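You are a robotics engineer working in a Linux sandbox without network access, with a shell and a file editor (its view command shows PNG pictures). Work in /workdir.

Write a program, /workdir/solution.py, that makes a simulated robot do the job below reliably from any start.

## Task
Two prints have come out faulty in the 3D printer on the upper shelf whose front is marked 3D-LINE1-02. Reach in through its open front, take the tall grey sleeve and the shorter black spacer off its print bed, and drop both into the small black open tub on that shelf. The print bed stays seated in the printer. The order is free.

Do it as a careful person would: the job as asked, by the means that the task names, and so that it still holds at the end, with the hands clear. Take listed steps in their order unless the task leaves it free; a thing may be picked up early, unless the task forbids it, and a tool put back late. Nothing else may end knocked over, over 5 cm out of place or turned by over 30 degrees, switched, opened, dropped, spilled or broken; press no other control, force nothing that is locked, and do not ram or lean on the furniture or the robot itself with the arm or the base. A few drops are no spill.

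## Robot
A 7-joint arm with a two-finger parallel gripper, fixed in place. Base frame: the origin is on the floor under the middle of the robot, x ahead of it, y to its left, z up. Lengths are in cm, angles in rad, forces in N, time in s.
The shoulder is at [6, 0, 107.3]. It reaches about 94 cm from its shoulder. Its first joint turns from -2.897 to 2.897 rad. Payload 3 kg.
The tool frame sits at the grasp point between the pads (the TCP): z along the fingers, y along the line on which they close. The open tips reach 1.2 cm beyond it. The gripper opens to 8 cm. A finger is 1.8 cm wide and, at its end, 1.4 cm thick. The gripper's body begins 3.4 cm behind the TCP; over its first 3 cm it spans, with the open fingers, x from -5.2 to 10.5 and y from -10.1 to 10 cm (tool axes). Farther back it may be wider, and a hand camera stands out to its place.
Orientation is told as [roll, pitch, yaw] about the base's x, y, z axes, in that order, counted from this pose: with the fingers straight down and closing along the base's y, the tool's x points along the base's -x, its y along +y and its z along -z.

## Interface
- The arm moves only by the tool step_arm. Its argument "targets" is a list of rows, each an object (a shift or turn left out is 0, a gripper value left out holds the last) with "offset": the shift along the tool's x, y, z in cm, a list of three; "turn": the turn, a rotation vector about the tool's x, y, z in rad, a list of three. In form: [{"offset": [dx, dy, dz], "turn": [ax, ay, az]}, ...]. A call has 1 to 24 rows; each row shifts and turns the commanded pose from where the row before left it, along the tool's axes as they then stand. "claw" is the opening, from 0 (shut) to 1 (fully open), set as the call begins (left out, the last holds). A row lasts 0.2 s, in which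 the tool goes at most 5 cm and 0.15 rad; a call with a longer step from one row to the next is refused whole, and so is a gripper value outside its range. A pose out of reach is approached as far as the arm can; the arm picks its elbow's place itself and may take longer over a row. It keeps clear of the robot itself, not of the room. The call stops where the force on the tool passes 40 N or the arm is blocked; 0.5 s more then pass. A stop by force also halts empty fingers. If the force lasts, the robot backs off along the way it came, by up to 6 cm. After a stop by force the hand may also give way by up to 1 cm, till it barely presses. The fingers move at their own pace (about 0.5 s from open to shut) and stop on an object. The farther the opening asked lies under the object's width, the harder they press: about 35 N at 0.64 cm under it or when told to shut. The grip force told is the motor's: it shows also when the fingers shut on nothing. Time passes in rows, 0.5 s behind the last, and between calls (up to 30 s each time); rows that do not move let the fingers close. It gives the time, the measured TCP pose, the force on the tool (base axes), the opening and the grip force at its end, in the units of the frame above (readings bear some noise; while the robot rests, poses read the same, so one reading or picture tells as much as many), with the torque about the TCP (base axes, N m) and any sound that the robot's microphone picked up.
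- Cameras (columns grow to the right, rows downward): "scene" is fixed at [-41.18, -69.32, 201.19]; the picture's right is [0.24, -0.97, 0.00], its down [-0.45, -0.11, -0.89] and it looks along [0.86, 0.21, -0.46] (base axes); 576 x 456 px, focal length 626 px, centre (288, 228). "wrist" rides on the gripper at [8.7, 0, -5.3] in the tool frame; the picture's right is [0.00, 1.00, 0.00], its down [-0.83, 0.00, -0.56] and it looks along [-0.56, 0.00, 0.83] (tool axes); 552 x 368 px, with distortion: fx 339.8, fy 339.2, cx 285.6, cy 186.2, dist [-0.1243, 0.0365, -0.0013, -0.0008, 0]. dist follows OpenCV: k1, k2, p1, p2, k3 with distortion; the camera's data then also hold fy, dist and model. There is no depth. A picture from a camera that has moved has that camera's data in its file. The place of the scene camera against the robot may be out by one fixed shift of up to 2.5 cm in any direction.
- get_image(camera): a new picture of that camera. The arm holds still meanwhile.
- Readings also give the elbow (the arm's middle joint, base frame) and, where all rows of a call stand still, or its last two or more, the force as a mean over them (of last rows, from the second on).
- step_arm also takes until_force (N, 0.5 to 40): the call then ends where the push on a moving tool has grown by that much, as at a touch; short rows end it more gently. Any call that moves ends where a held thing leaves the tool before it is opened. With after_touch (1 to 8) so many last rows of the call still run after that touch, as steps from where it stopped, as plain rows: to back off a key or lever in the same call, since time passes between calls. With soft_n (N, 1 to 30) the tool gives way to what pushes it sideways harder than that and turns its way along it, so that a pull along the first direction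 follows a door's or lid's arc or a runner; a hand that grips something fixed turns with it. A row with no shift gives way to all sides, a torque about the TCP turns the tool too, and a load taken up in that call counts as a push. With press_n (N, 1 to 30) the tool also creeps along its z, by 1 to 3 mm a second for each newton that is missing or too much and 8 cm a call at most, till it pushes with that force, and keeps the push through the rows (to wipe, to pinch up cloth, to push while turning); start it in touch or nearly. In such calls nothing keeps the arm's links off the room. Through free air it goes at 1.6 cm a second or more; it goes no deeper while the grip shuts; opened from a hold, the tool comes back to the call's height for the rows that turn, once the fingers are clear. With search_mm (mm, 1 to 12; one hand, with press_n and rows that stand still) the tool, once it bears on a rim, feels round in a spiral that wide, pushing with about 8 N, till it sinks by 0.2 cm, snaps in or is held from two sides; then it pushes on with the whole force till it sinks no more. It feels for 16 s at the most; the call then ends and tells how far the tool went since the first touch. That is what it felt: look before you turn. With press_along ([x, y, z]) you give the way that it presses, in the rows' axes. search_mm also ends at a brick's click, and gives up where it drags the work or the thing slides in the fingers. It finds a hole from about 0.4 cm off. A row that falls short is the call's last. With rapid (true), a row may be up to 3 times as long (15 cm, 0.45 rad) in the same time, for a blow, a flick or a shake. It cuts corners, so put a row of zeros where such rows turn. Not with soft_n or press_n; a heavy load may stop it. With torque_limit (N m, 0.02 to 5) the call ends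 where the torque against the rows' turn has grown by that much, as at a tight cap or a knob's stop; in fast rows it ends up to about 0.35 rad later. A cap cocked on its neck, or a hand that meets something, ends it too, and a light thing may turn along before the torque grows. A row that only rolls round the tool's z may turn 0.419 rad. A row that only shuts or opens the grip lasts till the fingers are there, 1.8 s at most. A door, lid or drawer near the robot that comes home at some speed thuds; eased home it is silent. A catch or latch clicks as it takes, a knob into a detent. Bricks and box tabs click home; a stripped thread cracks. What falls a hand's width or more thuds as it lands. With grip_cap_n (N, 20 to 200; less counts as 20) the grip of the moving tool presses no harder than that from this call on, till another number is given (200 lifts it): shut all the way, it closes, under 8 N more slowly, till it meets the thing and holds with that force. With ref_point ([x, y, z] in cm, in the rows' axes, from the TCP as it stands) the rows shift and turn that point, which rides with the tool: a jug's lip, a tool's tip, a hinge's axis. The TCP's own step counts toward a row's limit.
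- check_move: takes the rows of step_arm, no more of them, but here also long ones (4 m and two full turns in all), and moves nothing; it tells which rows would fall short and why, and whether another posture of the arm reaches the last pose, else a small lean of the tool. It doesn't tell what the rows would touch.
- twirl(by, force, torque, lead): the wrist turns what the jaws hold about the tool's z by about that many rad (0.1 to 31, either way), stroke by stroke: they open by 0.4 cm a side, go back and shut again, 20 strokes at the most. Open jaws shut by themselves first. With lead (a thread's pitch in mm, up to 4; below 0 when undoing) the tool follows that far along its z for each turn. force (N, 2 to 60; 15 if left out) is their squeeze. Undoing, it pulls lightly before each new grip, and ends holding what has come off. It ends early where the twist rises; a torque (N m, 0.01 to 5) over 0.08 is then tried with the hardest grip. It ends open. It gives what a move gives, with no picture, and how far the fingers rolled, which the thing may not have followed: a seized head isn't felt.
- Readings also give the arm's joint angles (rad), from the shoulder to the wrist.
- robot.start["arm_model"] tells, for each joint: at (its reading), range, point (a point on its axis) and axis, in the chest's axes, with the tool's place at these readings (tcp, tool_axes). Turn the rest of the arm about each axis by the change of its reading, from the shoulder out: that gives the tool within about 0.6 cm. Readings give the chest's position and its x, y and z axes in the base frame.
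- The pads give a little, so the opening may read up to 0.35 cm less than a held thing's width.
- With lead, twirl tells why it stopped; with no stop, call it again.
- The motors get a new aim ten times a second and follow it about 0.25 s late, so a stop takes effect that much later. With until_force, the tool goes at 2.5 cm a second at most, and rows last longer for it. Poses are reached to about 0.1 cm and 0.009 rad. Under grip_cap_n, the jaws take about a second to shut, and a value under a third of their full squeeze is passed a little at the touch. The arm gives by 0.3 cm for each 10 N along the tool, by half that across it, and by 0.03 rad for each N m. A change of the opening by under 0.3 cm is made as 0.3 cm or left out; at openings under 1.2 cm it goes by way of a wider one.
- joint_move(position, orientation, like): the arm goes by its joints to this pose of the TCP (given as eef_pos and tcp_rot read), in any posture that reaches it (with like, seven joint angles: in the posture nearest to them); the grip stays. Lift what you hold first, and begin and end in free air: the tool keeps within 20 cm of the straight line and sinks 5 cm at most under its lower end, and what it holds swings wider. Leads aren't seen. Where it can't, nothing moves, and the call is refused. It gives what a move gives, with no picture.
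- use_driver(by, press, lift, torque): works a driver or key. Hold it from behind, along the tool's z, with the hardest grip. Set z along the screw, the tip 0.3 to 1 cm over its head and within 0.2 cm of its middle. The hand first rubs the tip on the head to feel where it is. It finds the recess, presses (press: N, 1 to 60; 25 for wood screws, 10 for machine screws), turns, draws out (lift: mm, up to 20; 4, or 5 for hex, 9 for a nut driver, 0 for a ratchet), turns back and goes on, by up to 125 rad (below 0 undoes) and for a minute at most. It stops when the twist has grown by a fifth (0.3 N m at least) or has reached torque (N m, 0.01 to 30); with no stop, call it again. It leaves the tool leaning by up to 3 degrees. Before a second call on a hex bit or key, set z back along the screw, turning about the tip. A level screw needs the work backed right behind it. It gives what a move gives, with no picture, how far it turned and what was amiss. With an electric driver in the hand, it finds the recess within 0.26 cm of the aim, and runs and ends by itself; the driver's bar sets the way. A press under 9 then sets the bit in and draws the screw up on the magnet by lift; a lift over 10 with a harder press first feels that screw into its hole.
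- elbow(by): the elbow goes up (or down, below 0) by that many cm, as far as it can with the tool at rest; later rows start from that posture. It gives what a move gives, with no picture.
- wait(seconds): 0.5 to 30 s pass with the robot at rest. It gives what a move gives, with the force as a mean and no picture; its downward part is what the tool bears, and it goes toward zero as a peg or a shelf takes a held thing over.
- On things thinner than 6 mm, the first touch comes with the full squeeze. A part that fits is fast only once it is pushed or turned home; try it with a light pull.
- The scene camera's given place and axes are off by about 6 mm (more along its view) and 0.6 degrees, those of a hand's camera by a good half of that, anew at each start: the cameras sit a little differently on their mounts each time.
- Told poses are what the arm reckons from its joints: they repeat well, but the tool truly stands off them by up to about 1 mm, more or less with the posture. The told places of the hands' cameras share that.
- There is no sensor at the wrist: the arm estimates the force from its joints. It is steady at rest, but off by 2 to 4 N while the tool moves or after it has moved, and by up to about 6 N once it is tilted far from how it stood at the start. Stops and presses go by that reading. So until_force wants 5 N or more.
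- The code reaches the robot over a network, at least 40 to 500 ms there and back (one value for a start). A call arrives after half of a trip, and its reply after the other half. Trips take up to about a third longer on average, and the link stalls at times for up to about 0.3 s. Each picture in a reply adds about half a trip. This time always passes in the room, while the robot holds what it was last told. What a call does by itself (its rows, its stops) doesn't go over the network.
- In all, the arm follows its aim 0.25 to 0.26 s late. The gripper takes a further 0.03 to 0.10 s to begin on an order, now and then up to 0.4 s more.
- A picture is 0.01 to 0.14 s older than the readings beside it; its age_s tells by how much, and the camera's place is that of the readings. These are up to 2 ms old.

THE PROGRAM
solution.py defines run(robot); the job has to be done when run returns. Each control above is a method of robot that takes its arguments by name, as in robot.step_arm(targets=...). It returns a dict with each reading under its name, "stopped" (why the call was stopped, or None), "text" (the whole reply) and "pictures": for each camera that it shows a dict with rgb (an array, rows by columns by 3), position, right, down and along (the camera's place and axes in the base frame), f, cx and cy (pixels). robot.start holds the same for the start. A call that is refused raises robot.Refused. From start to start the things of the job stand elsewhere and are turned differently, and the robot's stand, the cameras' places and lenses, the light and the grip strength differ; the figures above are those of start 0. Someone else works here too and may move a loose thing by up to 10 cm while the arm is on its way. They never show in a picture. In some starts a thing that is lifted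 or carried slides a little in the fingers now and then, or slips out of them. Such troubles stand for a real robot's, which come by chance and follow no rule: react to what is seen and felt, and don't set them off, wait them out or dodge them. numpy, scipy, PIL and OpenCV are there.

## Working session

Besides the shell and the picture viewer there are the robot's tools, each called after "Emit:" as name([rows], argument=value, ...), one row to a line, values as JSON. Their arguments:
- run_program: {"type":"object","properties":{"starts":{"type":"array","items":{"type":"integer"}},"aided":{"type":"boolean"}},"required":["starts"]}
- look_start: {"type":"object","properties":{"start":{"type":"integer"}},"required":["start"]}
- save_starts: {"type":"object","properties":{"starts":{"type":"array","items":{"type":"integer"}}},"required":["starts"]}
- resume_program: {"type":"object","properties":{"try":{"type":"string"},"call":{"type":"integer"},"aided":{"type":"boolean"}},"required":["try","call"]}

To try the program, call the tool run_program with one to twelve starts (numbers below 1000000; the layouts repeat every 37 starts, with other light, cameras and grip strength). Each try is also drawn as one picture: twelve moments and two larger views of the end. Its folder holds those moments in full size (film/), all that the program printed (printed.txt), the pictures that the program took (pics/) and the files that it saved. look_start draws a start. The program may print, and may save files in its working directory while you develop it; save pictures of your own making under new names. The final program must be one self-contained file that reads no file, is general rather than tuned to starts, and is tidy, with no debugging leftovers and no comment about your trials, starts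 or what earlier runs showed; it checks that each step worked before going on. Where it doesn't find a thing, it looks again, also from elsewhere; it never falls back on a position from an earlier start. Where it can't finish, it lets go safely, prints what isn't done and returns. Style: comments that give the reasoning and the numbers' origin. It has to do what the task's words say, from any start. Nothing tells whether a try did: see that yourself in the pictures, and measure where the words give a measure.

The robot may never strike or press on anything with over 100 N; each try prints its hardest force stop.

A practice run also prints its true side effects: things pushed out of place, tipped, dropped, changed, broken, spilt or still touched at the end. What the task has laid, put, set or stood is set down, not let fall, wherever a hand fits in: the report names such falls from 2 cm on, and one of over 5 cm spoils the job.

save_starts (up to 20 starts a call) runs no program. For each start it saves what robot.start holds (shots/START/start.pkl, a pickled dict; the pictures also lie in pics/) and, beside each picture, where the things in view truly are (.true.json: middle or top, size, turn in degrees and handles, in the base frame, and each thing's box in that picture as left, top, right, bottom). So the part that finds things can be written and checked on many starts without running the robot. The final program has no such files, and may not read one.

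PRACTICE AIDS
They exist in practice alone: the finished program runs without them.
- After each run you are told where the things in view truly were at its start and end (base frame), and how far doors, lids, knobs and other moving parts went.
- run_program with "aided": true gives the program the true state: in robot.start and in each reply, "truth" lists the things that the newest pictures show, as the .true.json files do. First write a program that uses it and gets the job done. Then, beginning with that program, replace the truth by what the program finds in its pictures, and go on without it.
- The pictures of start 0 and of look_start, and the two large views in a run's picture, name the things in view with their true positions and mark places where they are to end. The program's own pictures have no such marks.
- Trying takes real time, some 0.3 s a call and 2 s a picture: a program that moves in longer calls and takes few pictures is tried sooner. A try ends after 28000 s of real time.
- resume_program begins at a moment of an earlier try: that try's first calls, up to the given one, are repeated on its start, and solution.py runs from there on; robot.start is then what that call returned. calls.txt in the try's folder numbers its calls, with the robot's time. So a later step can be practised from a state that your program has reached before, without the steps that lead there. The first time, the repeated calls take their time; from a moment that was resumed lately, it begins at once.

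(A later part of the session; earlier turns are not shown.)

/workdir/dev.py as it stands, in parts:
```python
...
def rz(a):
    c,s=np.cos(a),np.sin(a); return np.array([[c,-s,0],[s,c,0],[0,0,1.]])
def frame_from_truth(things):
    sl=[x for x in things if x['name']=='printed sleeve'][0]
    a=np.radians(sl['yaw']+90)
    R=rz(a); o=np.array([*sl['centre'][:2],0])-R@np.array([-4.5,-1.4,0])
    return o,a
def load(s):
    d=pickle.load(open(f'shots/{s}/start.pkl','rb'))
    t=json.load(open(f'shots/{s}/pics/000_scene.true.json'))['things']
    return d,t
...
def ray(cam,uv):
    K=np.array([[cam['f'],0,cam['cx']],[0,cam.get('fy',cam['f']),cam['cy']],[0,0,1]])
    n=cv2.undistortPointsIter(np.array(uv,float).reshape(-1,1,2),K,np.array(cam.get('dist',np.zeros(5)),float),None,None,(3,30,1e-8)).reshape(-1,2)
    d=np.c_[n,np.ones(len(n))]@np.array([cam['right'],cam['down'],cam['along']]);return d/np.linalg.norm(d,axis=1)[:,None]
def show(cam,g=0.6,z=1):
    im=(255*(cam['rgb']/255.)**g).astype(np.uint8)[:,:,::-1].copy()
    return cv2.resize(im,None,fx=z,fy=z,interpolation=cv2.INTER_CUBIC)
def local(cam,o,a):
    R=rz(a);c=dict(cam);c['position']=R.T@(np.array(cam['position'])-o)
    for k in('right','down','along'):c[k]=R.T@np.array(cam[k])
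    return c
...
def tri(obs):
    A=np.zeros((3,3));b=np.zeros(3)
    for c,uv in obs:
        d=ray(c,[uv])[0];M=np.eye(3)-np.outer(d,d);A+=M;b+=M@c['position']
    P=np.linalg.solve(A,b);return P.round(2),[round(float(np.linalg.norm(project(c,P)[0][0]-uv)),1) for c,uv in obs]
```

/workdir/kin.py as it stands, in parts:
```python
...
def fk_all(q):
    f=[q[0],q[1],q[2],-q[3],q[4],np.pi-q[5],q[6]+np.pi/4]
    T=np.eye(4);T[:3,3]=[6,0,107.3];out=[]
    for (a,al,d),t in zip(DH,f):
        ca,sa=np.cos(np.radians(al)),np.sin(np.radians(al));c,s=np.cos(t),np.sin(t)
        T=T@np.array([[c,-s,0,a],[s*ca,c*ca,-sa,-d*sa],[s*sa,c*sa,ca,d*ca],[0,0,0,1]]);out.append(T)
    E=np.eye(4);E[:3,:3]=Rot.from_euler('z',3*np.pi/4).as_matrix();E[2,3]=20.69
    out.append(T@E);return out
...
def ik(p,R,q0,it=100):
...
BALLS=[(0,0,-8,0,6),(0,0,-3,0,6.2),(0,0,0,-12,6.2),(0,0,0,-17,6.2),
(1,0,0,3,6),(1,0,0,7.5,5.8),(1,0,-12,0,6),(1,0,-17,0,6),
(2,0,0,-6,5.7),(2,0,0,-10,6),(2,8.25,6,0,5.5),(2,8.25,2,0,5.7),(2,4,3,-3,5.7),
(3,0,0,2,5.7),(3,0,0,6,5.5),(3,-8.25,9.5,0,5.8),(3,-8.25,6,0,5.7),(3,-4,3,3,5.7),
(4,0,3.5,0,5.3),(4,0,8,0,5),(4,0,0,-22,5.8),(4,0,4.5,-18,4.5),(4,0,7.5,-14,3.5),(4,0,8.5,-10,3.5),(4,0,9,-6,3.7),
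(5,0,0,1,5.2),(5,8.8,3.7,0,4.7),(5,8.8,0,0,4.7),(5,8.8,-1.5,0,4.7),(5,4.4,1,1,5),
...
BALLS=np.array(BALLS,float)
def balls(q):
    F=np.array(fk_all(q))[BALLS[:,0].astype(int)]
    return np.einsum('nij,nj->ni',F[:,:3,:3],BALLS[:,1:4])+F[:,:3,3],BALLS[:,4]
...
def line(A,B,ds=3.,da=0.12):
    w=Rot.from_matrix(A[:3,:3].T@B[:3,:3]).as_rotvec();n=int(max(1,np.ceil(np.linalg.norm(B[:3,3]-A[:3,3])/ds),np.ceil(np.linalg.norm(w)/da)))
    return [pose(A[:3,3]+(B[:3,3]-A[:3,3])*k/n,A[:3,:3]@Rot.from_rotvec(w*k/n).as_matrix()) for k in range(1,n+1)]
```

```bash
cd /workdir; python3 - <<'E'
from dev import *; from kin import *
ims=[]
for s in (19,14):
    log,pics=pickle.load(open(f'runs/005_start{s}/log.pkl','rb'))
    errs=[]
    for q0,Ts,q1 in log:
        q=np.array(q0)
        T0=fk_all(q)[-1]
        for T in Ts:
            for U in line(T0,T,0.5,0.02):
                x=ik(U[:3,3],U[:3,:3],q); q=q if x is None else x
            T0=T
        errs.append(np.abs(q-q1).max())
    print(np.round(errs,3))
    ims+=[show(p) for p in pics[:2]+pics[3:4]]
    ims+=[show(p) for p in pics[4:7]]
d,t=load(19);o,a=frame_from_truth(t)
b,k=balls([1.831,-0.777,-0.178,1.799,-1.358,1.836,-2.046]);l=(b-o)@rz(a)
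c=(np.hypot(np.maximum(-26.5-l[:,0],0),np.maximum(np.abs(l[:,2]-134.7)-4.2,0))-k);i=np.argsort(c)[:4];print(c[i],BALLS[i],l[i])
cv2.imwrite('view/a.png',np.vstack([np.hstack(ims[i*3:i*3+3]) for i in range(3)]))
E
```

```text
[0.018 0.017 0.036 0.026 0.027 0.028 0.028 0.032 0.011 0.008 0.011 0.055
 0.011 0.012 0.023 0.017 0.01  0.013 0.032 0.027 0.003 0.003 0.003 0.019
 0.007 0.013 0.005 0.002 0.002 0.001]
[0.003 0.002 0.005 0.002 0.004 0.006 0.006 0.009 0.008 0.008 0.01  0.006
 0.004 0.004 0.004 0.004 0.006 0.005 0.003 0.008 0.003 0.005 0.006 0.006
 0.026 0.008 0.009 0.002 0.001 0.001]
[1.97634239 4.25377479 5.71054288 8.26238174] [[ 3.    0.    0.    6.    5.5 ]
 [ 3.   -4.    3.    3.    5.7 ]
 [ 3.    0.    0.    2.    5.7 ]
 [ 3.   -8.25  6.    0.    5.7 ]] [[-33.97634239 -36.05261878 134.77960295]
 [-36.3827174  -35.85668328 140.087236  ]
 [-37.91054288 -36.57747366 135.27618512]
 [-38.74569864 -35.78481217 145.60753076]]
```

View /workdir/view/a.png

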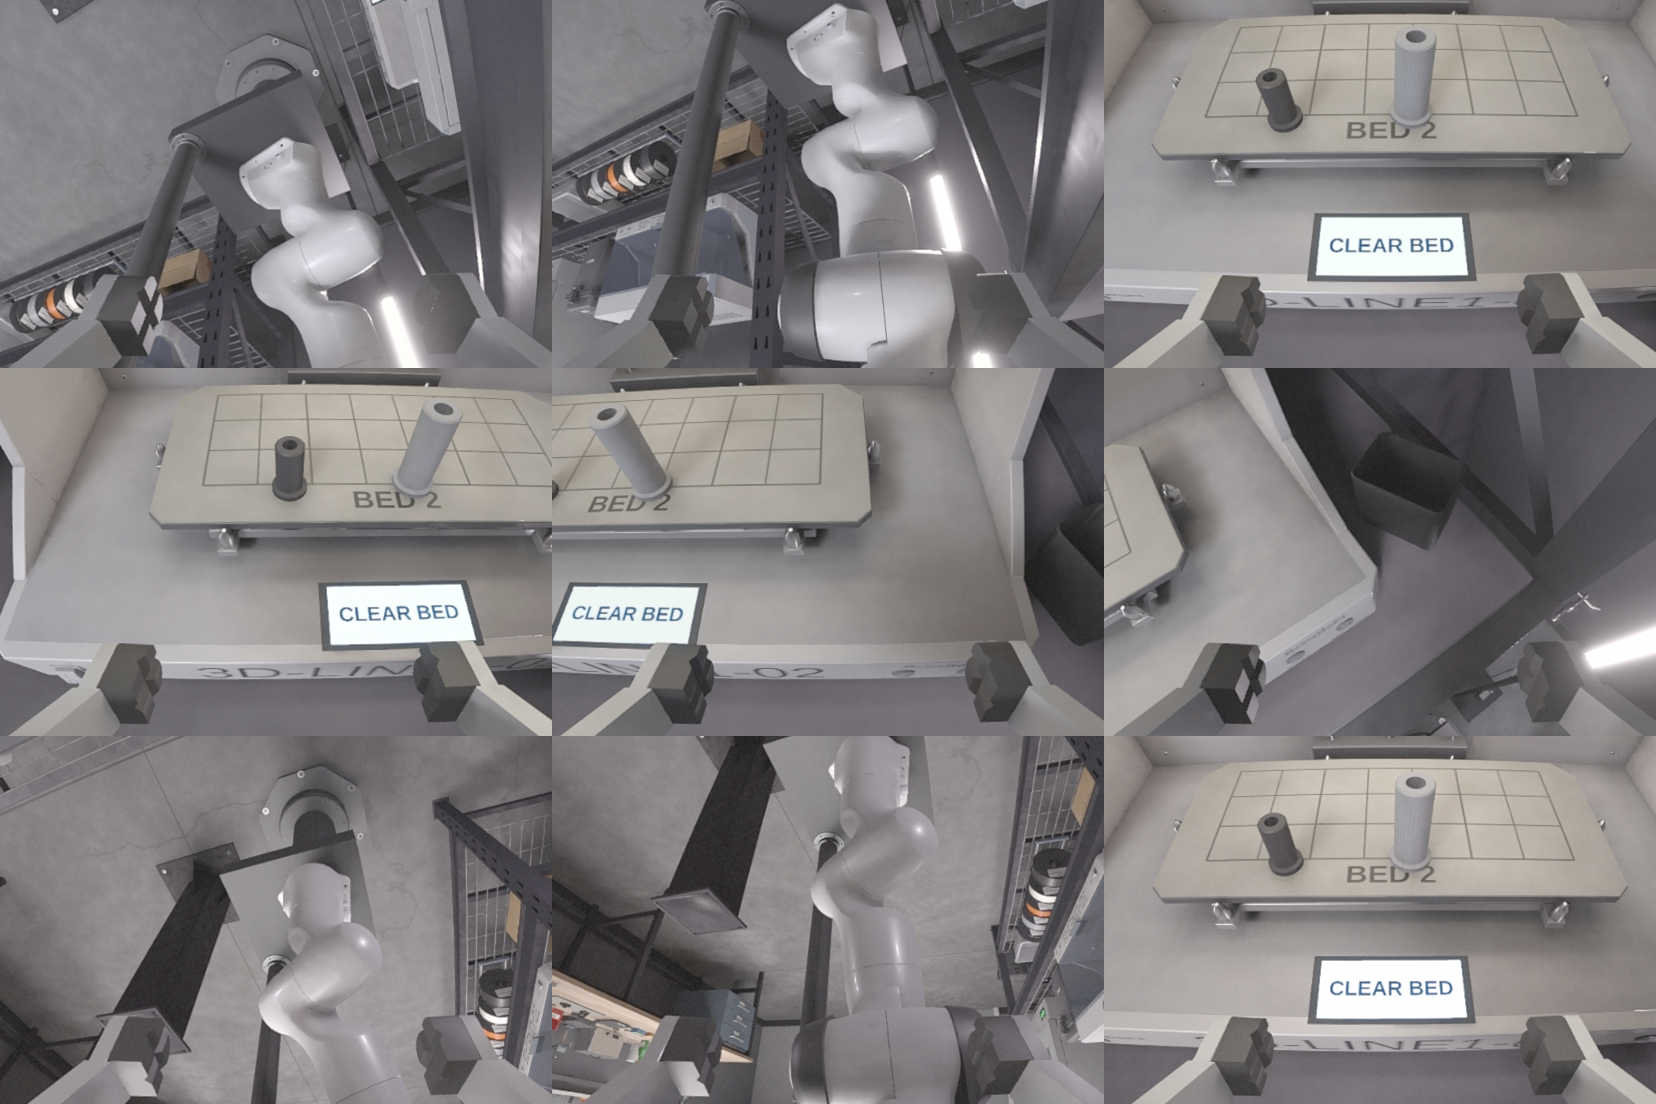

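```bash
cd /workdir; python3 - <<'E'
from dev import *; from kin import *
A=pickle.load(open(f'runs/005_start19/log.pkl','rb'))[1];B=pickle.load(open(f'runs/005_start14/log.pkl','rb'))[1]
fa=frame_from_truth(load(19)[1]);fb=frame_from_truth(load(14)[1])
print('mast foot',tri([(A[0],(187,143)),(A[1],(727-552,12)),(B[0],(277,963-736)),(B[1],(827-552,838-736))]))
def hit(c,uv,z):
    d=ray(c,[uv])[0];return np.round(c['position']+d*(z-c['position'][2])/d[2],1)
def vert(obs):
    M=[];b=[]
    for c,uv in obs:
        d=ray(c,[uv])[0];n=np.array([-d[1],d[0]]);n/=np.linalg.norm(n);M.append(n);b.append(n@c['position'][:2])
    return np.linalg.lstsq(np.array(M),np.array(b),rcond=None)[0].round(1)
print('mast',vert([(A[0],(140,270)),(A[1],(140,150)),(B[0],(265,360)),(B[1],(275,200))]))
Al=[local(c,*fa) for c in A];Bl=[local(c,*fb) for c in B]
print('post foot',[hit(Bl[0],p,0) for p in [(158,124),(232,106),(238,180)]], hit(Al[0],(20,22),0),hit(Al[0],(58,18),0))
for z in(80,90,100,110):print('post top',z,[hit(Bl[1],p,z) for p in [(102,165),(150,148),(195,192),(148,196)]], hit(Bl[0],(97,281),z),hit(Bl[0],(188,315),z))
print('post top',tri([(Bl[1],(102,165)),(Bl[0],(97,281))]),tri([(Bl[1],(195,192)),(Bl[0],(188,315))]))
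print('rack foot',hit(Bl[0],(440,65),0),hit(Bl[0],(455,360),15),hit(Bl[1],(445,205),0),hit(Al[1],(222,95),0),hit(Al[0],(222,230),0))
print('rack upright',vert([(Bl[0],(530,150)),(Al[1],(215,250)),(Al[0],(212,340))]))
c=load(19)[0]['pictures']['scene']
for z in (165,170,175,180):print(z,[hit(c,uv,z) for uv in [(425,405),(350,410),(490,390),(420,345)]])
E
```

```text
mast foot (array([-17.61,  17.52,  70.94]), [2.1, 1.5, 2.4, 0.6])
mast [-18.7  16.3]
post foot [array([-74.3,  81.2,   0. ]), array([-76.4,  42.1,   0. ]), array([-116.2,   54.8,    0. ])] [-131.7   50.2    0. ] [-116.5   44.2    0. ]
post top 80 [array([-98. ,  86.9,  80. ]), array([-94.4,  63.2,  80. ]), array([-122.2,   62.5,   80. ]), array([-120.6,   83.4,   80. ])] [-95.7  85.8  80. ] [-119.9   62.4   80. ]
post top 90 [array([-87.5,  72.9,  90. ]), array([-84.4,  52.7,  90. ]), array([-108. ,   52.1,   90. ]), array([-106.6,   69.8,   90. ])] [-86.3  72.7  90. ] [-107.    52.6   90. ]
post top 100 [array([-77. ,  58.8, 100. ]), array([-74.5,  42.2, 100. ]), array([-93.8,  41.7, 100. ]), array([-92.7,  56.3, 100. ])] [-76.9  59.5 100. ] [-94.1  42.8 100. ]
post top 110 [array([-66.4,  44.7, 110. ]), array([-64.5,  31.7, 110. ]), array([-79.7,  31.3, 110. ]), array([-78.8,  42.8, 110. ])] [-67.4  46.4 110. ] [-81.2  33.1 110. ]
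post top (array([-77.61,  60.1 ,  99.31]), [1.3, 1.3]) (array([-96.64,  44.25,  98.03]), [1.6, 1.7])
rack foot [-83.5 -52.7   0. ] [-313.4  -52.1   15. ] [-304.5  -57.7    0. ] [-109.3  -81.2    0. ] [-111.6  -83.7    0. ]
rack upright [-89.6 -55.3]
165 [array([-11.8,  18.1, 165. ]), array([ -7.9,  24.8, 165. ]), array([-14.5,  11.1, 165. ]), array([ -6.5,  13.2, 165. ])]
170 [array([-13. ,  20.8, 170. ]), array([ -9.5,  26.8, 170. ]), array([-15.4,  14.6, 170. ]), array([ -8.2,  16.5, 170. ])]
175 [array([-14.1,  23.5, 175. ]), array([-11.1,  28.7, 175. ]), array([-16.2,  18.1, 175. ]), array([-10. ,  19.7, 175. ])]
180 [array([-15.2,  26.1, 180. ]), array([-12.6,  30.6, 180. ]), array([-17. ,  21.6, 180. ]), array([-11.7,  22.9, 180. ])]
```

```bash
cd /workdir; mkdir -p src; cat > src/10_arm.py <<'E'
# ---------------------------------------------------------------------------------------------
# Poses (4 x 4 matrices, cm)
# ---------------------------------------------------------------------------------------------

UP = np.array([0.0, 0.0, 1.0])
FINGERS_DOWN = np.diag([-1.0, 1.0, -1.0])  # the tool's axes where tcp_rot reads zero


def pose(position=(0, 0, 0), axes=np.eye(3)):
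    matrix = np.eye(4)
    matrix[:3, :3], matrix[:3, 3] = axes, position
    return matrix


def turned(axis, degrees):
    return Rotation.from_euler(axis, degrees, degrees=True).as_matrix()


def moved(matrix, shift):
    return pose(matrix[:3, 3] + shift, matrix[:3, :3])


def place(matrix, points):
    return np.asarray(points) @ matrix[:3, :3].T + matrix[:3, 3]


def hand(position, yaw, pitch):
    """Tool pose with level jaws and the camera on top; yaw turns left, pitch dips the fingers."""
    level = np.array([[0.0, 0.0, 1.0], [0.0, -1.0, 0.0], [1.0, 0.0, 0.0]])
    return pose(position, turned("z", yaw) @ turned("y", pitch) @ level)


def line(stops, step=2.5, turn=0.1):
    """Poses along straight lines through the stops, one for each row of step_arm."""
    path = []
    for a, b in zip(stops, stops[1:]):
        shift = b[:3, 3] - a[:3, 3]
        twist = Rotation.from_matrix(a[:3, :3].T @ b[:3, :3]).as_rotvec()
        count = int(max(np.linalg.norm(shift) / step, np.linalg.norm(twist) / turn)) + 1
        for share in np.arange(1, count + 1) / count:
            axes = a[:3, :3] @ Rotation.from_rotvec(share * twist).as_matrix()
            path.append(pose(a[:3, 3] + share * shift, axes))
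    return np.array(path)


# ---------------------------------------------------------------------------------------------
# The arm: a Franka Panda. Nothing keeps it off the room, so every move is played through first.
# ---------------------------------------------------------------------------------------------

SHOULDER = (6.0, 0.0, 107.3)
# The maker's link table (a, alpha, d), and how this robot's readings map to its joint angles.
LINKS = [(0, 0, 0), (0, -90, 0), (0, 90, 31.6), (8.25, 90, 0), (-8.25, -90, 38.4), (0, 90, 0),
         (8.8, 90, 0)]
JOINT_SIGN = np.array([1, 1, 1, -1, 1, -1, 1.0])
JOINT_ZERO = np.array([0, 0, 0, 0, 0, np.pi, np.pi / 4])
FLANGE_TO_TOOL = pose((0, 0, 20.7), turned("z", 135))
TOOL = 7  # index of the tool's frame, behind those of the seven links

# Balls that cover the links: frame, centre, radius, and the gap that each is to keep. The
# elbow's place is foreseen less well than the hand's, so it keeps the widest gap.
ARM_BALLS = [(frame, *ball, gap) for frame, gap, balls in [
    (1, 3.5, [(0, 0, 7.5, 6), (0, -12, 0, 6), (0, -17, 0, 6)]),
    (2, 3.5, [(0, 0, -9, 6), (8.25, 7, 0, 5.6), (8.25, 2, 0, 5.7), (4, 3, -3, 5.7)]),
    (3, 3.5, [(0, 0, 2, 5.7), (0, 0, 7.2, 5.6), (-8.25, 8, 0, 6), (-4, 3, 3, 5.7)]),
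    (4, 2.5, [(0, 3.5, 0, 5.3), (0, 8.3, 0, 5.2), (0, 0, -22, 5.8), (0, 4.5, -18, 4.5),
              (0, 7.5, -14, 3.7), (0, 8.5, -10, 3.7), (0, 9, -6, 3.9)]),
    (5, 2.0, [(0, 0, 1.5, 5.3), (4.4, 1, 1, 5), (8.8, 5.2, 0, 4.2), (8.8, 1.5, 0, 4.8),
              (8.8, -2.5, 0, 4.8)]),
    (TOOL, 1.2, [(0, 0, -12.8, 4.7), (2, -6, -12.4, 2.8), (-2, -6, -12.4, 2.8)]),
] for ball in balls]
# The gripper's body as the data sheet gives it (y to 10.1, x from -5.2), and the camera.
ARM_BALLS += [(TOOL, 0, y, z, radius, 0.8) for y in (-8.4, -5.6, -2.8, 0, 2.8, 5.6, 8.4)
              for z, radius in ((-5.1, 2.2), (-7.8, 3.0 if abs(y) < 8 else 2.4))]
ARM_BALLS += [(TOOL, -3.2, 0, -5.4, 2.0, 0.3), (TOOL, 8.9, 0, -6, 2.4, 1.0),
              (TOOL, 5.3, 0, -7.8, 1.8, 1.0)]


def body_balls(opening):
    """All balls of the robot at this opening of the jaws."""
    fingers = [(TOOL, 0, side * (opening / 2 + out), z, radius, 0.1) for side in (-1, 1)
               for out, z, radius in ((0.7, 0.3, 1.1), (1.0, -1.3, 1.2), (1.4, -2.7, 1.3))]
    return np.array(ARM_BALLS + fingers, float)


def link_frames(joints):
    """Frames of the links and the tool in the base frame, for any array of postures."""
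    angles = np.asarray(joints) * JOINT_SIGN + JOINT_ZERO
    frames, frame = [], pose(SHOULDER)
    for k, (a, alpha, d) in enumerate(LINKS):
        spin = np.zeros(angles.shape[:-1] + (4, 4))
        spin[..., 0, 0] = spin[..., 1, 1] = np.cos(angles[..., k])
        spin[..., 1, 0] = np.sin(angles[..., k])
        spin[..., 0, 1] = -spin[..., 1, 0]
        spin[..., 2, 2] = spin[..., 3, 3] = 1
        spin[..., 2, 3] = d
        frame = frame @ pose((a, 0, 0), turned("x", alpha)) @ spin
        frames.append(frame)
    return np.stack(frames + [frame @ FLANGE_TO_TOOL], axis=-3)


def pose_error(frames, goal):
    """Jacobian and the way from the tool to the goal; 30 cm weigh as much as one radian."""
    tool = frames[..., TOOL, :, :]
    axes = frames[..., :TOOL, :3, 2] * JOINT_SIGN[:, None]
    levers = tool[..., None, :3, 3] - frames[..., :TOOL, :3, 3]
    jacobian = np.concatenate([np.cross(axes, levers) / 30, axes], -1).swapaxes(-1, -2)
    twist = 0.5 * np.cross(tool[..., :3, :3], goal[..., :3, :3], axis=-2).sum(-1)
    return jacobian, np.concatenate([(goal[..., :3, 3] - tool[..., :3, 3]) / 30, twist], -1)


def replay(joints, paths):
    """Postures along each of the tool's paths, and by how much (cm) each pose is missed.

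    step_arm takes the least joint motion for each row, which is what the pseudo-inverse gives.
    """
    joints = np.array(np.broadcast_to(joints, (len(paths), 7)))
    postures, misses = [], []
    frames = link_frames(joints)
    for goal in paths.swapaxes(0, 1):
        for share in (0.5, 1.0, 1.0):
            jacobian, error = pose_error(frames, goal)
            square = jacobian @ jacobian.swapaxes(1, 2) + 1e-3 * np.eye(6)
            change = (jacobian.swapaxes(1, 2) @ np.linalg.solve(square, error[..., None]))[..., 0]
            joints = joints + np.clip(share * change, -0.3, 0.3)
            frames = link_frames(joints)
        postures.append(joints)
        misses.append(30 * np.linalg.norm(pose_error(frames, goal)[1], axis=-1))
    return np.stack(postures, 1), np.stack(misses, 1)


def box(u, v, z):
    """An upright box as (pose, half sizes), from its three ranges."""
    ranges = np.array([u, v, z], float)
    return pose(ranges.mean(1)), np.ptp(ranges, axis=1) / 2


def plank(v, a, b, depth):
    """A box whose front edge runs from a to b, both (u, z), and which reaches depth behind it."""
    (u0, z0), (u1, z1) = a, b
    axes = turned("y", np.degrees(np.arctan2(u1 - u0, z1 - z0)))
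    centre = np.array([(u0 + u1) / 2, np.mean(v), (z0 + z1) / 2]) + axes[:, 0] * depth / 2
    return pose(centre, axes), np.array([depth, np.ptp(v), np.hypot(u1 - u0, z1 - z0)]) / 2


def gaps(points, boxes):
    """Distance from each point to the nearest of the boxes; below zero inside of one."""
    nearest = np.full(points.shape[:-1], np.inf)
    for frame, half in boxes:
        out = np.abs((points - frame[:3, 3]) @ frame[:3, :3]) - half
        x, y, z = np.moveaxis(out, -1, 0)
        outside = np.sqrt(np.maximum(x, 0) ** 2 + np.maximum(y, 0) ** 2 + np.maximum(z, 0) ** 2)
        nearest = np.minimum(nearest, outside + np.minimum(np.maximum(np.maximum(x, y), z), 0))
    return nearest


# The robot's own mast with its head, in the base frame.
MAST = [box((-20.5, -14.5), (14.5, 20.5), (70, 165)), box((-26, -5), (8, 28), (156, 176))]

# ---------------------------------------------------------------------------------------------
# The furniture in the printer's frame: the origin is on the floor under the middle of the bed,
# u points into the printer, v to the left, z up. Sizes are measured with the hand camera.
# ---------------------------------------------------------------------------------------------

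SHELF_Z, DECK_Z, BED_Z, ROOF_Z = 138.9, 144.8, 148.5, 175.5
FRONT_U, SIDE_V = -16.5, 29.2

FURNITURE = [
    box((-27, 40), (-49.3, 250), (130.5, SHELF_Z)),          # shelf with its front beam
    box((-27, 40), (-49.3, 250), (0, 92)),                   # what stands on the shelf below
    box((-26.5, -21.3), (-49.3, -42.5), (0, 250)),           # the rack's upright
    box((-33, -26), (-50, -46), (125, 135)),                 # hook on it
    box((-22, 40), (-47, -44), (138, 143.5)),                # level brace
    plank((-47.2, -44.2), (-22.2, 141), (12.4, 190), 2.6),   # slanted brace
    box((-300, 40), (-90, -50), (0, 250)),                   # lamp, wall and the next rack
    box((-97, -74), (41, 62), (0, 100)),                     # post in the aisle
    box((-19, 30), (42, 70), (SHELF_Z, 175)),                # dry box
    box((-21, -18), (35, 38), (SHELF_Z, 143)),               # spare part on the shelf
    box((FRONT_U, 16.5), (-SIDE_V, SIDE_V), (SHELF_Z, DECK_Z)),
    box((-17.4, -16), (22.5, 25), (140, 143.5)),             # power switch
    box((-8, 8), (-17.5, 17.5), (DECK_Z, BED_Z)),
    box((-9.8, 9), (-13, 13), (DECK_Z, 148)),                # the bed's carrier
    box((-1.2, 1.2), (-19, 19), (DECK_Z, 148.4)),
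    box((8.5, 16.5), (-SIDE_V, SIDE_V), (DECK_Z, ROOF_Z)),   # back wall with the bed's lift
    box((FRONT_U, 16.5), (-SIDE_V, SIDE_V), (167.8, ROOF_Z)),
    box((-5, 8), (15, 27), (163.5, 168)),                    # parked print head
] + [plank(v, *edge) for v in ((-SIDE_V, -27.9), (27.9, SIDE_V))  # side walls: slant and foot
     for edge in (((-3, 149.7), (2, 168.5), 12), ((-11, DECK_Z), (-3, 149.7), 5))]
E
cat > src/00_head.py <<'E'
import cv2
import numpy as np
from scipy import ndimage
from scipy.optimize import least_squares
from scipy.spatial.transform import Rotation

E
cat src/00_head.py src/10_arm.py > core.py
cat > feas.py <<'E'
from core import *
import dev,time
def slack(q,W,boxes,B):
    F=link_frames(q)[...,B[:,0].astype(int),:,:]
    c=np.einsum('...ij,...j->...i',F[...,:3,:3],B[:,1:4])+F[...,:3,3]
    g=np.minimum(gaps(place(np.linalg.inv(W),c),boxes),gaps(c,MAST))
    return g-B[:,4]-B[:,5]
LO=np.array([-2.86234,-1.72788,-2.86234,0.10472,-2.86234,-0.57596,-3.64774]);HI=np.array([2.86234,1.72788,2.86234,3.03687,2.86234,3.12414,2.07694])
if __name__=='__main__':
  # hand-only clearance at the tub
  B=body_balls(4);B=B[B[:,0]==TOOL]
  for tub in [(-7,-39.5),(-7,-35.5),(-12,-39.5),(-16.5,-39.5),(-16.5,-35.5),(-2,-38),(3,-38)]:
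    print(tub)
    for pitch in (20,35,50,65):
        print('  ',pitch,[round(float((gaps(place(hand((*tub,149.3),y,pitch),B[:,1:4]),FURNITURE)-B[:,4]-B[:,5]).min()),1) for y in range(0,-100,-10)])
E
python3 feas.py
```

```text
(-7, -39.5)
   20 [-3.9, -3.3, -3.6, -2.8, -1.4, -1.4, -2.2, -2.7, -2.5, -4.5]
   35 [-3.6, -3.2, -3.4, -2.6, -1.6, -1.1, -2.1, -1.8, -2.5, -4.3]
   50 [-3.9, -3.2, -3.5, -2.6, -1.9, -0.9, -1.3, -1.5, -2.2, -3.2]
   65 [-4.7, -3.9, -3.5, -3.0, -2.2, -1.3, -1.4, -2.1, -2.9, -3.7]
(-7, -35.5)
   20 [-2.9, -1.7, -0.6, 0.8, 0.0, -1.2, -2.2, -3.2, -3.1, -4.1]
   35 [-2.9, -1.8, -0.8, 0.5, -0.2, -1.7, -2.8, -3.5, -3.1, -3.9]
   50 [-2.9, -2.0, -1.1, 0.1, -0.8, -2.3, -3.6, -3.2, -3.3, -3.3]
   65 [-2.9, -2.2, -1.5, -0.5, -1.7, -2.9, -3.1, -2.9, -2.1, -3.4]
(-12, -39.5)
   20 [-2.9, -2.7, -3.7, -3.8, -2.8, -1.7, -0.0, 0.7, -0.2, -0.7]
   35 [-2.9, -1.8, -2.8, -3.6, -2.5, -2.2, -0.6, 1.1, 0.6, 0.2]
   50 [-2.7, -1.3, -1.5, -2.4, -3.1, -2.2, -1.3, -0.9, -0.7, -0.4]
   65 [-2.1, -1.4, -0.7, -1.5, -2.3, -2.9, -3.5, -3.2, -2.4, -1.6]
(-16.5, -39.5)
   20 [-6.3, -5.0, -5.6, -4.6, -3.4, -1.7, -0.0, 1.6, 1.9, 1.6]
   35 [-5.4, -5.4, -5.0, -5.2, -3.7, -2.2, -0.6, 1.1, 2.0, 2.2]
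   50 [-4.0, -4.9, -5.6, -5.2, -4.3, -2.9, -1.4, 0.2, 1.8, 1.4]
   65 [-2.9, -3.2, -4.4, -5.5, -5.0, -3.7, -2.3, -0.8, 0.7, 1.4]
(-16.5, -35.5)
   20 [-4.6, -3.4, -2.3, -0.9, 0.6, 2.3, 2.3, 1.7, 1.2, 1.0]
   35 [-4.6, -3.5, -2.5, -1.2, 0.3, 1.8, 3.4, 2.8, 2.3, 2.3]
   50 [-3.4, -3.6, -2.8, -1.6, -0.3, 1.1, 2.6, 3.2, 2.9, 2.8]
   65 [-1.7, -3.1, -3.1, -2.2, -1.0, 0.3, 1.6, 1.3, 1.1, 1.1]
(-2, -38)
   20 [-2.1, -2.7, -2.4, -3.4, -3.6, -3.8, -4.1, -3.8, -3.2, -4.0]
   35 [-2.4, -3.0, -2.7, -3.6, -3.3, -3.5, -3.6, -3.6, -4.2, -5.0]
   50 [-2.1, -2.8, -3.2, -3.1, -3.6, -3.6, -3.8, -3.3, -3.7, -4.6]
   65 [-1.4, -2.2, -3.0, -3.3, -3.0, -2.5, -4.0, -3.9, -3.2, -2.3]
(3, -38)
   20 [-2.6, -3.3, -3.6, -3.5, -4.0, -4.2, -4.8, -4.7, -4.2, -4.5]
   35 [-2.6, -3.3, -3.5, -3.6, -3.7, -3.5, -4.8, -6.1, -5.7, -5.5]
   50 [-2.6, -3.5, -3.7, -3.6, -3.9, -4.0, -4.1, -4.8, -5.2, -5.3]
   65 [-2.8, -3.2, -3.4, -3.9, -4.3, -4.5, -4.3, -3.9, -3.2, -2.5]
```

```bash
cd /workdir; python3 - <<'E'
s=open('src/10_arm.py').read()
a=s.index("ARM_BALLS += [(TOOL, 0, y, z, radius");b=s.index("ARM_BALLS += [(TOOL, -3.2")
s=s[:a]+'''ARM_BALLS += [(TOOL, 0, y, z, radius, 0.7) for y in (-7.2, -4.8, -2.4, 0, 2.4, 4.8, 7.2)
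              for z, radius in ((-5.3, 2.3), (-7.9, 3.0))]
ARM_BALLS += [(TOOL, side * x, y, z, 1.0, 0.7) for side in (-1, 1) for y in (-9.2, 9.2)
              for x, z in ((1.0, -4.3), (1.2, -6), (1.4, -7.7), (1.5, -9.2))]
'''+s[b:]
s=s.replace('''def hand(position, yaw, pitch):
    """Tool pose with level jaws and the camera on top; yaw turns left, pitch dips the fingers."""
    level = np.array([[0.0, 0.0, 1.0], [0.0, -1.0, 0.0], [1.0, 0.0, 0.0]])
    return pose(position, turned("z", yaw) @ turned("y", pitch) @ level)
''','''def hand(position, yaw, pitch, roll=0.0):
    """Tool poses with the camera on top: yaw turns left, pitch dips the fingers (degrees)."""
    level = np.array([[0.0, 0.0, 1.0], [0.0, -1.0, 0.0], [1.0, 0.0, 0.0]])
    angles = np.stack(np.broadcast_arrays(yaw, pitch, roll), -1)
    return pose(position, turned("ZYX", angles) @ level)
''').replace('''    matrix = np.eye(4)
    matrix[:3, :3], matrix[:3, 3] = axes, position
    return matrix''','''    matrix = np.zeros(np.broadcast_shapes(np.shape(position)[:-1], axes.shape[:-2]) + (4, 4))
    matrix[..., :3, :3], matrix[..., :3, 3], matrix[..., 3, 3] = axes, position, 1
    return matrix''').replace("return np.asarray(points) @ matrix[:3, :3].T + matrix[:3, 3]","""points = np.asarray(points, float)
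    shift = matrix[..., None, :3, 3] if points.ndim > 1 else matrix[..., :3, 3]
    return points @ matrix[..., :3, :3].swapaxes(-1, -2) + shift""").replace("return pose(matrix[:3, 3] + shift, matrix[:3, :3])","return pose(matrix[..., :3, 3] + shift, matrix[..., :3, :3])")
open('src/10_arm.py','w').write(s)
E
cat src/00_head.py src/10_arm.py > core.py
cat > feas2.py <<'E'
from core import *
import dev
B=body_balls(3.6);B=B[B[:,0]==TOOL]
rng=np.random.default_rng(0)
def opt(tub,L,r,rf,grip,pg=30):
    T=pose((tub[0],tub[1],0),turned('z',tub[2]));boxes=FURNITURE+[(T@pose((0,0,142.8)),np.array([3.1,4.5,3.9]))]
    a=np.array([np.cos(np.radians(pg)),0,-np.sin(np.radians(pg))])
    def f(x):
        H=hand(x[:,:3],x[:,3],x[:,4],x[:,5])
        s=(gaps(place(H,B[:,1:4]),boxes)-B[:,4]-B[:,5]).min(1)
        P=place(np.linalg.inv(T)@H,np.array([a*(-grip),a*(L/2-grip),a*(L-grip)]))
        m=np.minimum(2.9-np.abs(P[...,0]),4.3-np.abs(P[...,1]))-np.array([rf,r,0.])
        m=m.min(1);tilt=np.degrees(np.arccos((H[:,:3,:3]@a)[:,2]));fall=P[:,0,2]-139.1
        return np.minimum(np.minimum(s+0.7,m),1.3)+0.1*np.minimum(s,1.5)+.1*m-0.1*fall-(tilt/60)**2,s,m,tilt,fall
    best=None
    for y0 in (-30,-55,-80):
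        mu=np.array([tub[0],tub[1],150,y0,30,0.]);C=np.diag([1,1,1,15,15,20.])**2
        for it in range(14):
            x=rng.multivariate_normal(mu,C,300);v=f(x)[0];e=x[np.argsort(-v)[:30]];C=0.5*C+0.5*((e-mu).T@(e-mu)/30);mu=e.mean(0)
        o=[k[0] for k in f(e[:1])]
        if best is None or o[0]>best[0][0]:best=(o,e[0])
    return 'slack %.1f marg %.1f tilt %2.0f fall %.1f'%tuple(best[0][1:])+' '+str(np.round(best[1]-[tub[0],tub[1],146.7,0,0,0],1))
np.set_printoptions(suppress=True)
for s in (0,1,2,5,6,14,22,26,32,36,28,31,4,12):
    d,t=dev.load(s);o,a=dev.frame_from_truth(t);x=[x for x in t if x['name']=='purge tub'][0];p=dev.rz(a).T@(x['centre']-o)
    tub=(p[0],p[1],x['yaw']-np.degrees(a))
    print(s,np.round(tub,1),'\n  sleeve',opt(tub,6.4,1.2,1.5,4.6),'\n  spacer',opt(tub,4,.95,1.25,2.7))
E
python3 feas2.py
```

```text
0 [ -7.7 -39.5  89. ] 
  sleeve slack 0.6 marg 1.4 tilt  7 fall 5.5 [ -1.6  -0.3   2.4 -56.   30.8   7.9] 
  spacer slack 0.6 marg 1.6 tilt  6 fall 7.2 [ -1.7  -0.1   2.3 -56.3  31.1   7.3]
1 [ -7.8 -37.3 -27. ] 
  sleeve slack 0.7 marg 1.4 tilt  4 fall 5.1 [  0.3   1.3   2.1 -32.9  26.5   1.4] 
  spacer slack 0.6 marg 1.6 tilt  3 fall 6.9 [  0.5   1.2   2.  -33.7  27.3   1.7]
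2 [ -8.5 -38.7   5. ] 
  sleeve slack 0.6 marg 1.3 tilt  3 fall 5.1 [ -0.1   1.2   2.1 -38.   32.7   1.6] 
  spacer slack 0.7 marg 1.5 tilt  3 fall 7.0 [ -0.2   1.4   2.1 -37.7  32.3   1.4]
5 [  -7.5  -38.9 -112. ] 
  sleeve slack 0.6 marg 1.3 tilt  6 fall 5.5 [ -1.7   0.4   2.4 -46.7  27.5   6.3] 
  spacer slack 0.6 marg 1.6 tilt  7 fall 7.1 [ -1.5   0.4   2.2 -45.2  28.9   7.5]
6 [ -9.5 -36.5  72. ] 
  sleeve slack 0.7 marg 1.4 tilt  1 fall 5.1 [ -1.1   0.4   2.1 -41.4  29.5   0. ] 
  spacer slack 0.8 marg 1.6 tilt  0 fall 7.1 [ -1.    0.3   2.2 -40.   30.1  -0. ]
14 [ -9.1 -37.8  31. ] 
  sleeve slack 0.7 marg 1.4 tilt  0 fall 5.1 [ -0.6   1.1   2.1 -39.5  30.3  -0.1] 
  spacer slack 0.8 marg 1.6 tilt  1 fall 7.0 [ -0.7   1.1   2.1 -39.6  28.6   0. ]
22 [ -6.8 -38.7  95. ] 
  sleeve slack 0.6 marg 1.3 tilt  2 fall 6.0 [ -1.6  -0.1   3.  -42.9  29.1   1.8] 
  spacer slack 0.6 marg 1.3 tilt  6 fall 7.5 [ -1.9   0.2   2.6 -43.8  26.    5.7]
26 [ -8.3 -36.8  88. ] 
  sleeve slack 0.7 marg 1.4 tilt  4 fall 5.1 [ -1.1  -0.2   2.1 -38.4  34.4  -0.1] 
  spacer slack 0.6 marg 1.6 tilt  2 fall 6.9 [ -1.3  -0.    2.  -37.2  32.3   0.1]
32 [ -9.7 -39.1  16. ] 
  sleeve slack 0.6 marg 1.3 tilt  6 fall 5.3 [ -0.9   1.2   2.3 -54.3  28.8   6.5] 
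  spacer slack 0.6 marg 1.6 tilt  6 fall 7.2 [ -0.6   1.1   2.3 -52.7  28.8   7.2]
36 [ -8.9 -38.1 -72. ] 
  sleeve slack 0.7 marg 1.4 tilt  5 fall 5.2 [ -1.7  -0.6   2.2 -59.6  29.8   5.4] 
  spacer slack 0.6 marg 1.6 tilt  4 fall 7.1 [  0.2  -0.    2.2 -41.3  31.7   4.8]
28 [-13.5 -39.5 -74. ] 
  sleeve slack 0.8 marg 1.4 tilt  1 fall 5.1 [ -0.1   0.1   2.1 -81.8  29.   -0. ] 
  spacer slack 1.3 marg 1.6 tilt  1 fall 7.5 [  0.4   0.2   2.6 -71.8  29.1  -0. ]
31 [-16.4 -38.8 130. ] 
  sleeve slack 1.1 marg 1.4 tilt  1 fall 5.4 [ -0.5  -0.3   2.4 -70.6  28.8   0. ] 
  spacer slack 0.9 marg 1.6 tilt  1 fall 7.2 [ -0.3  -0.2   2.3 -69.2  28.8  -0. ]
4 [-16.  -38.9 -30. ] 
  sleeve slack 0.9 marg 1.4 tilt  1 fall 5.3 [  0.7   1.1   2.3 -98.3  30.7   0. ] 
  spacer slack 0.9 marg 1.6 tilt  1 fall 7.1 [  0.7   1.1   2.2 -61.1  30.8   0.1]
12 [-10.6 -35.9 -50. ] 
  sleeve slack 1.3 marg 1.4 tilt  0 fall 5.6 [  0.5   0.5   2.6 -41.8  29.6   0. ] 
  spacer slack 1.3 marg 1.6 tilt  1 fall 7.5 [  0.5   0.5   2.6 -40.6  29.5   0. ]
```

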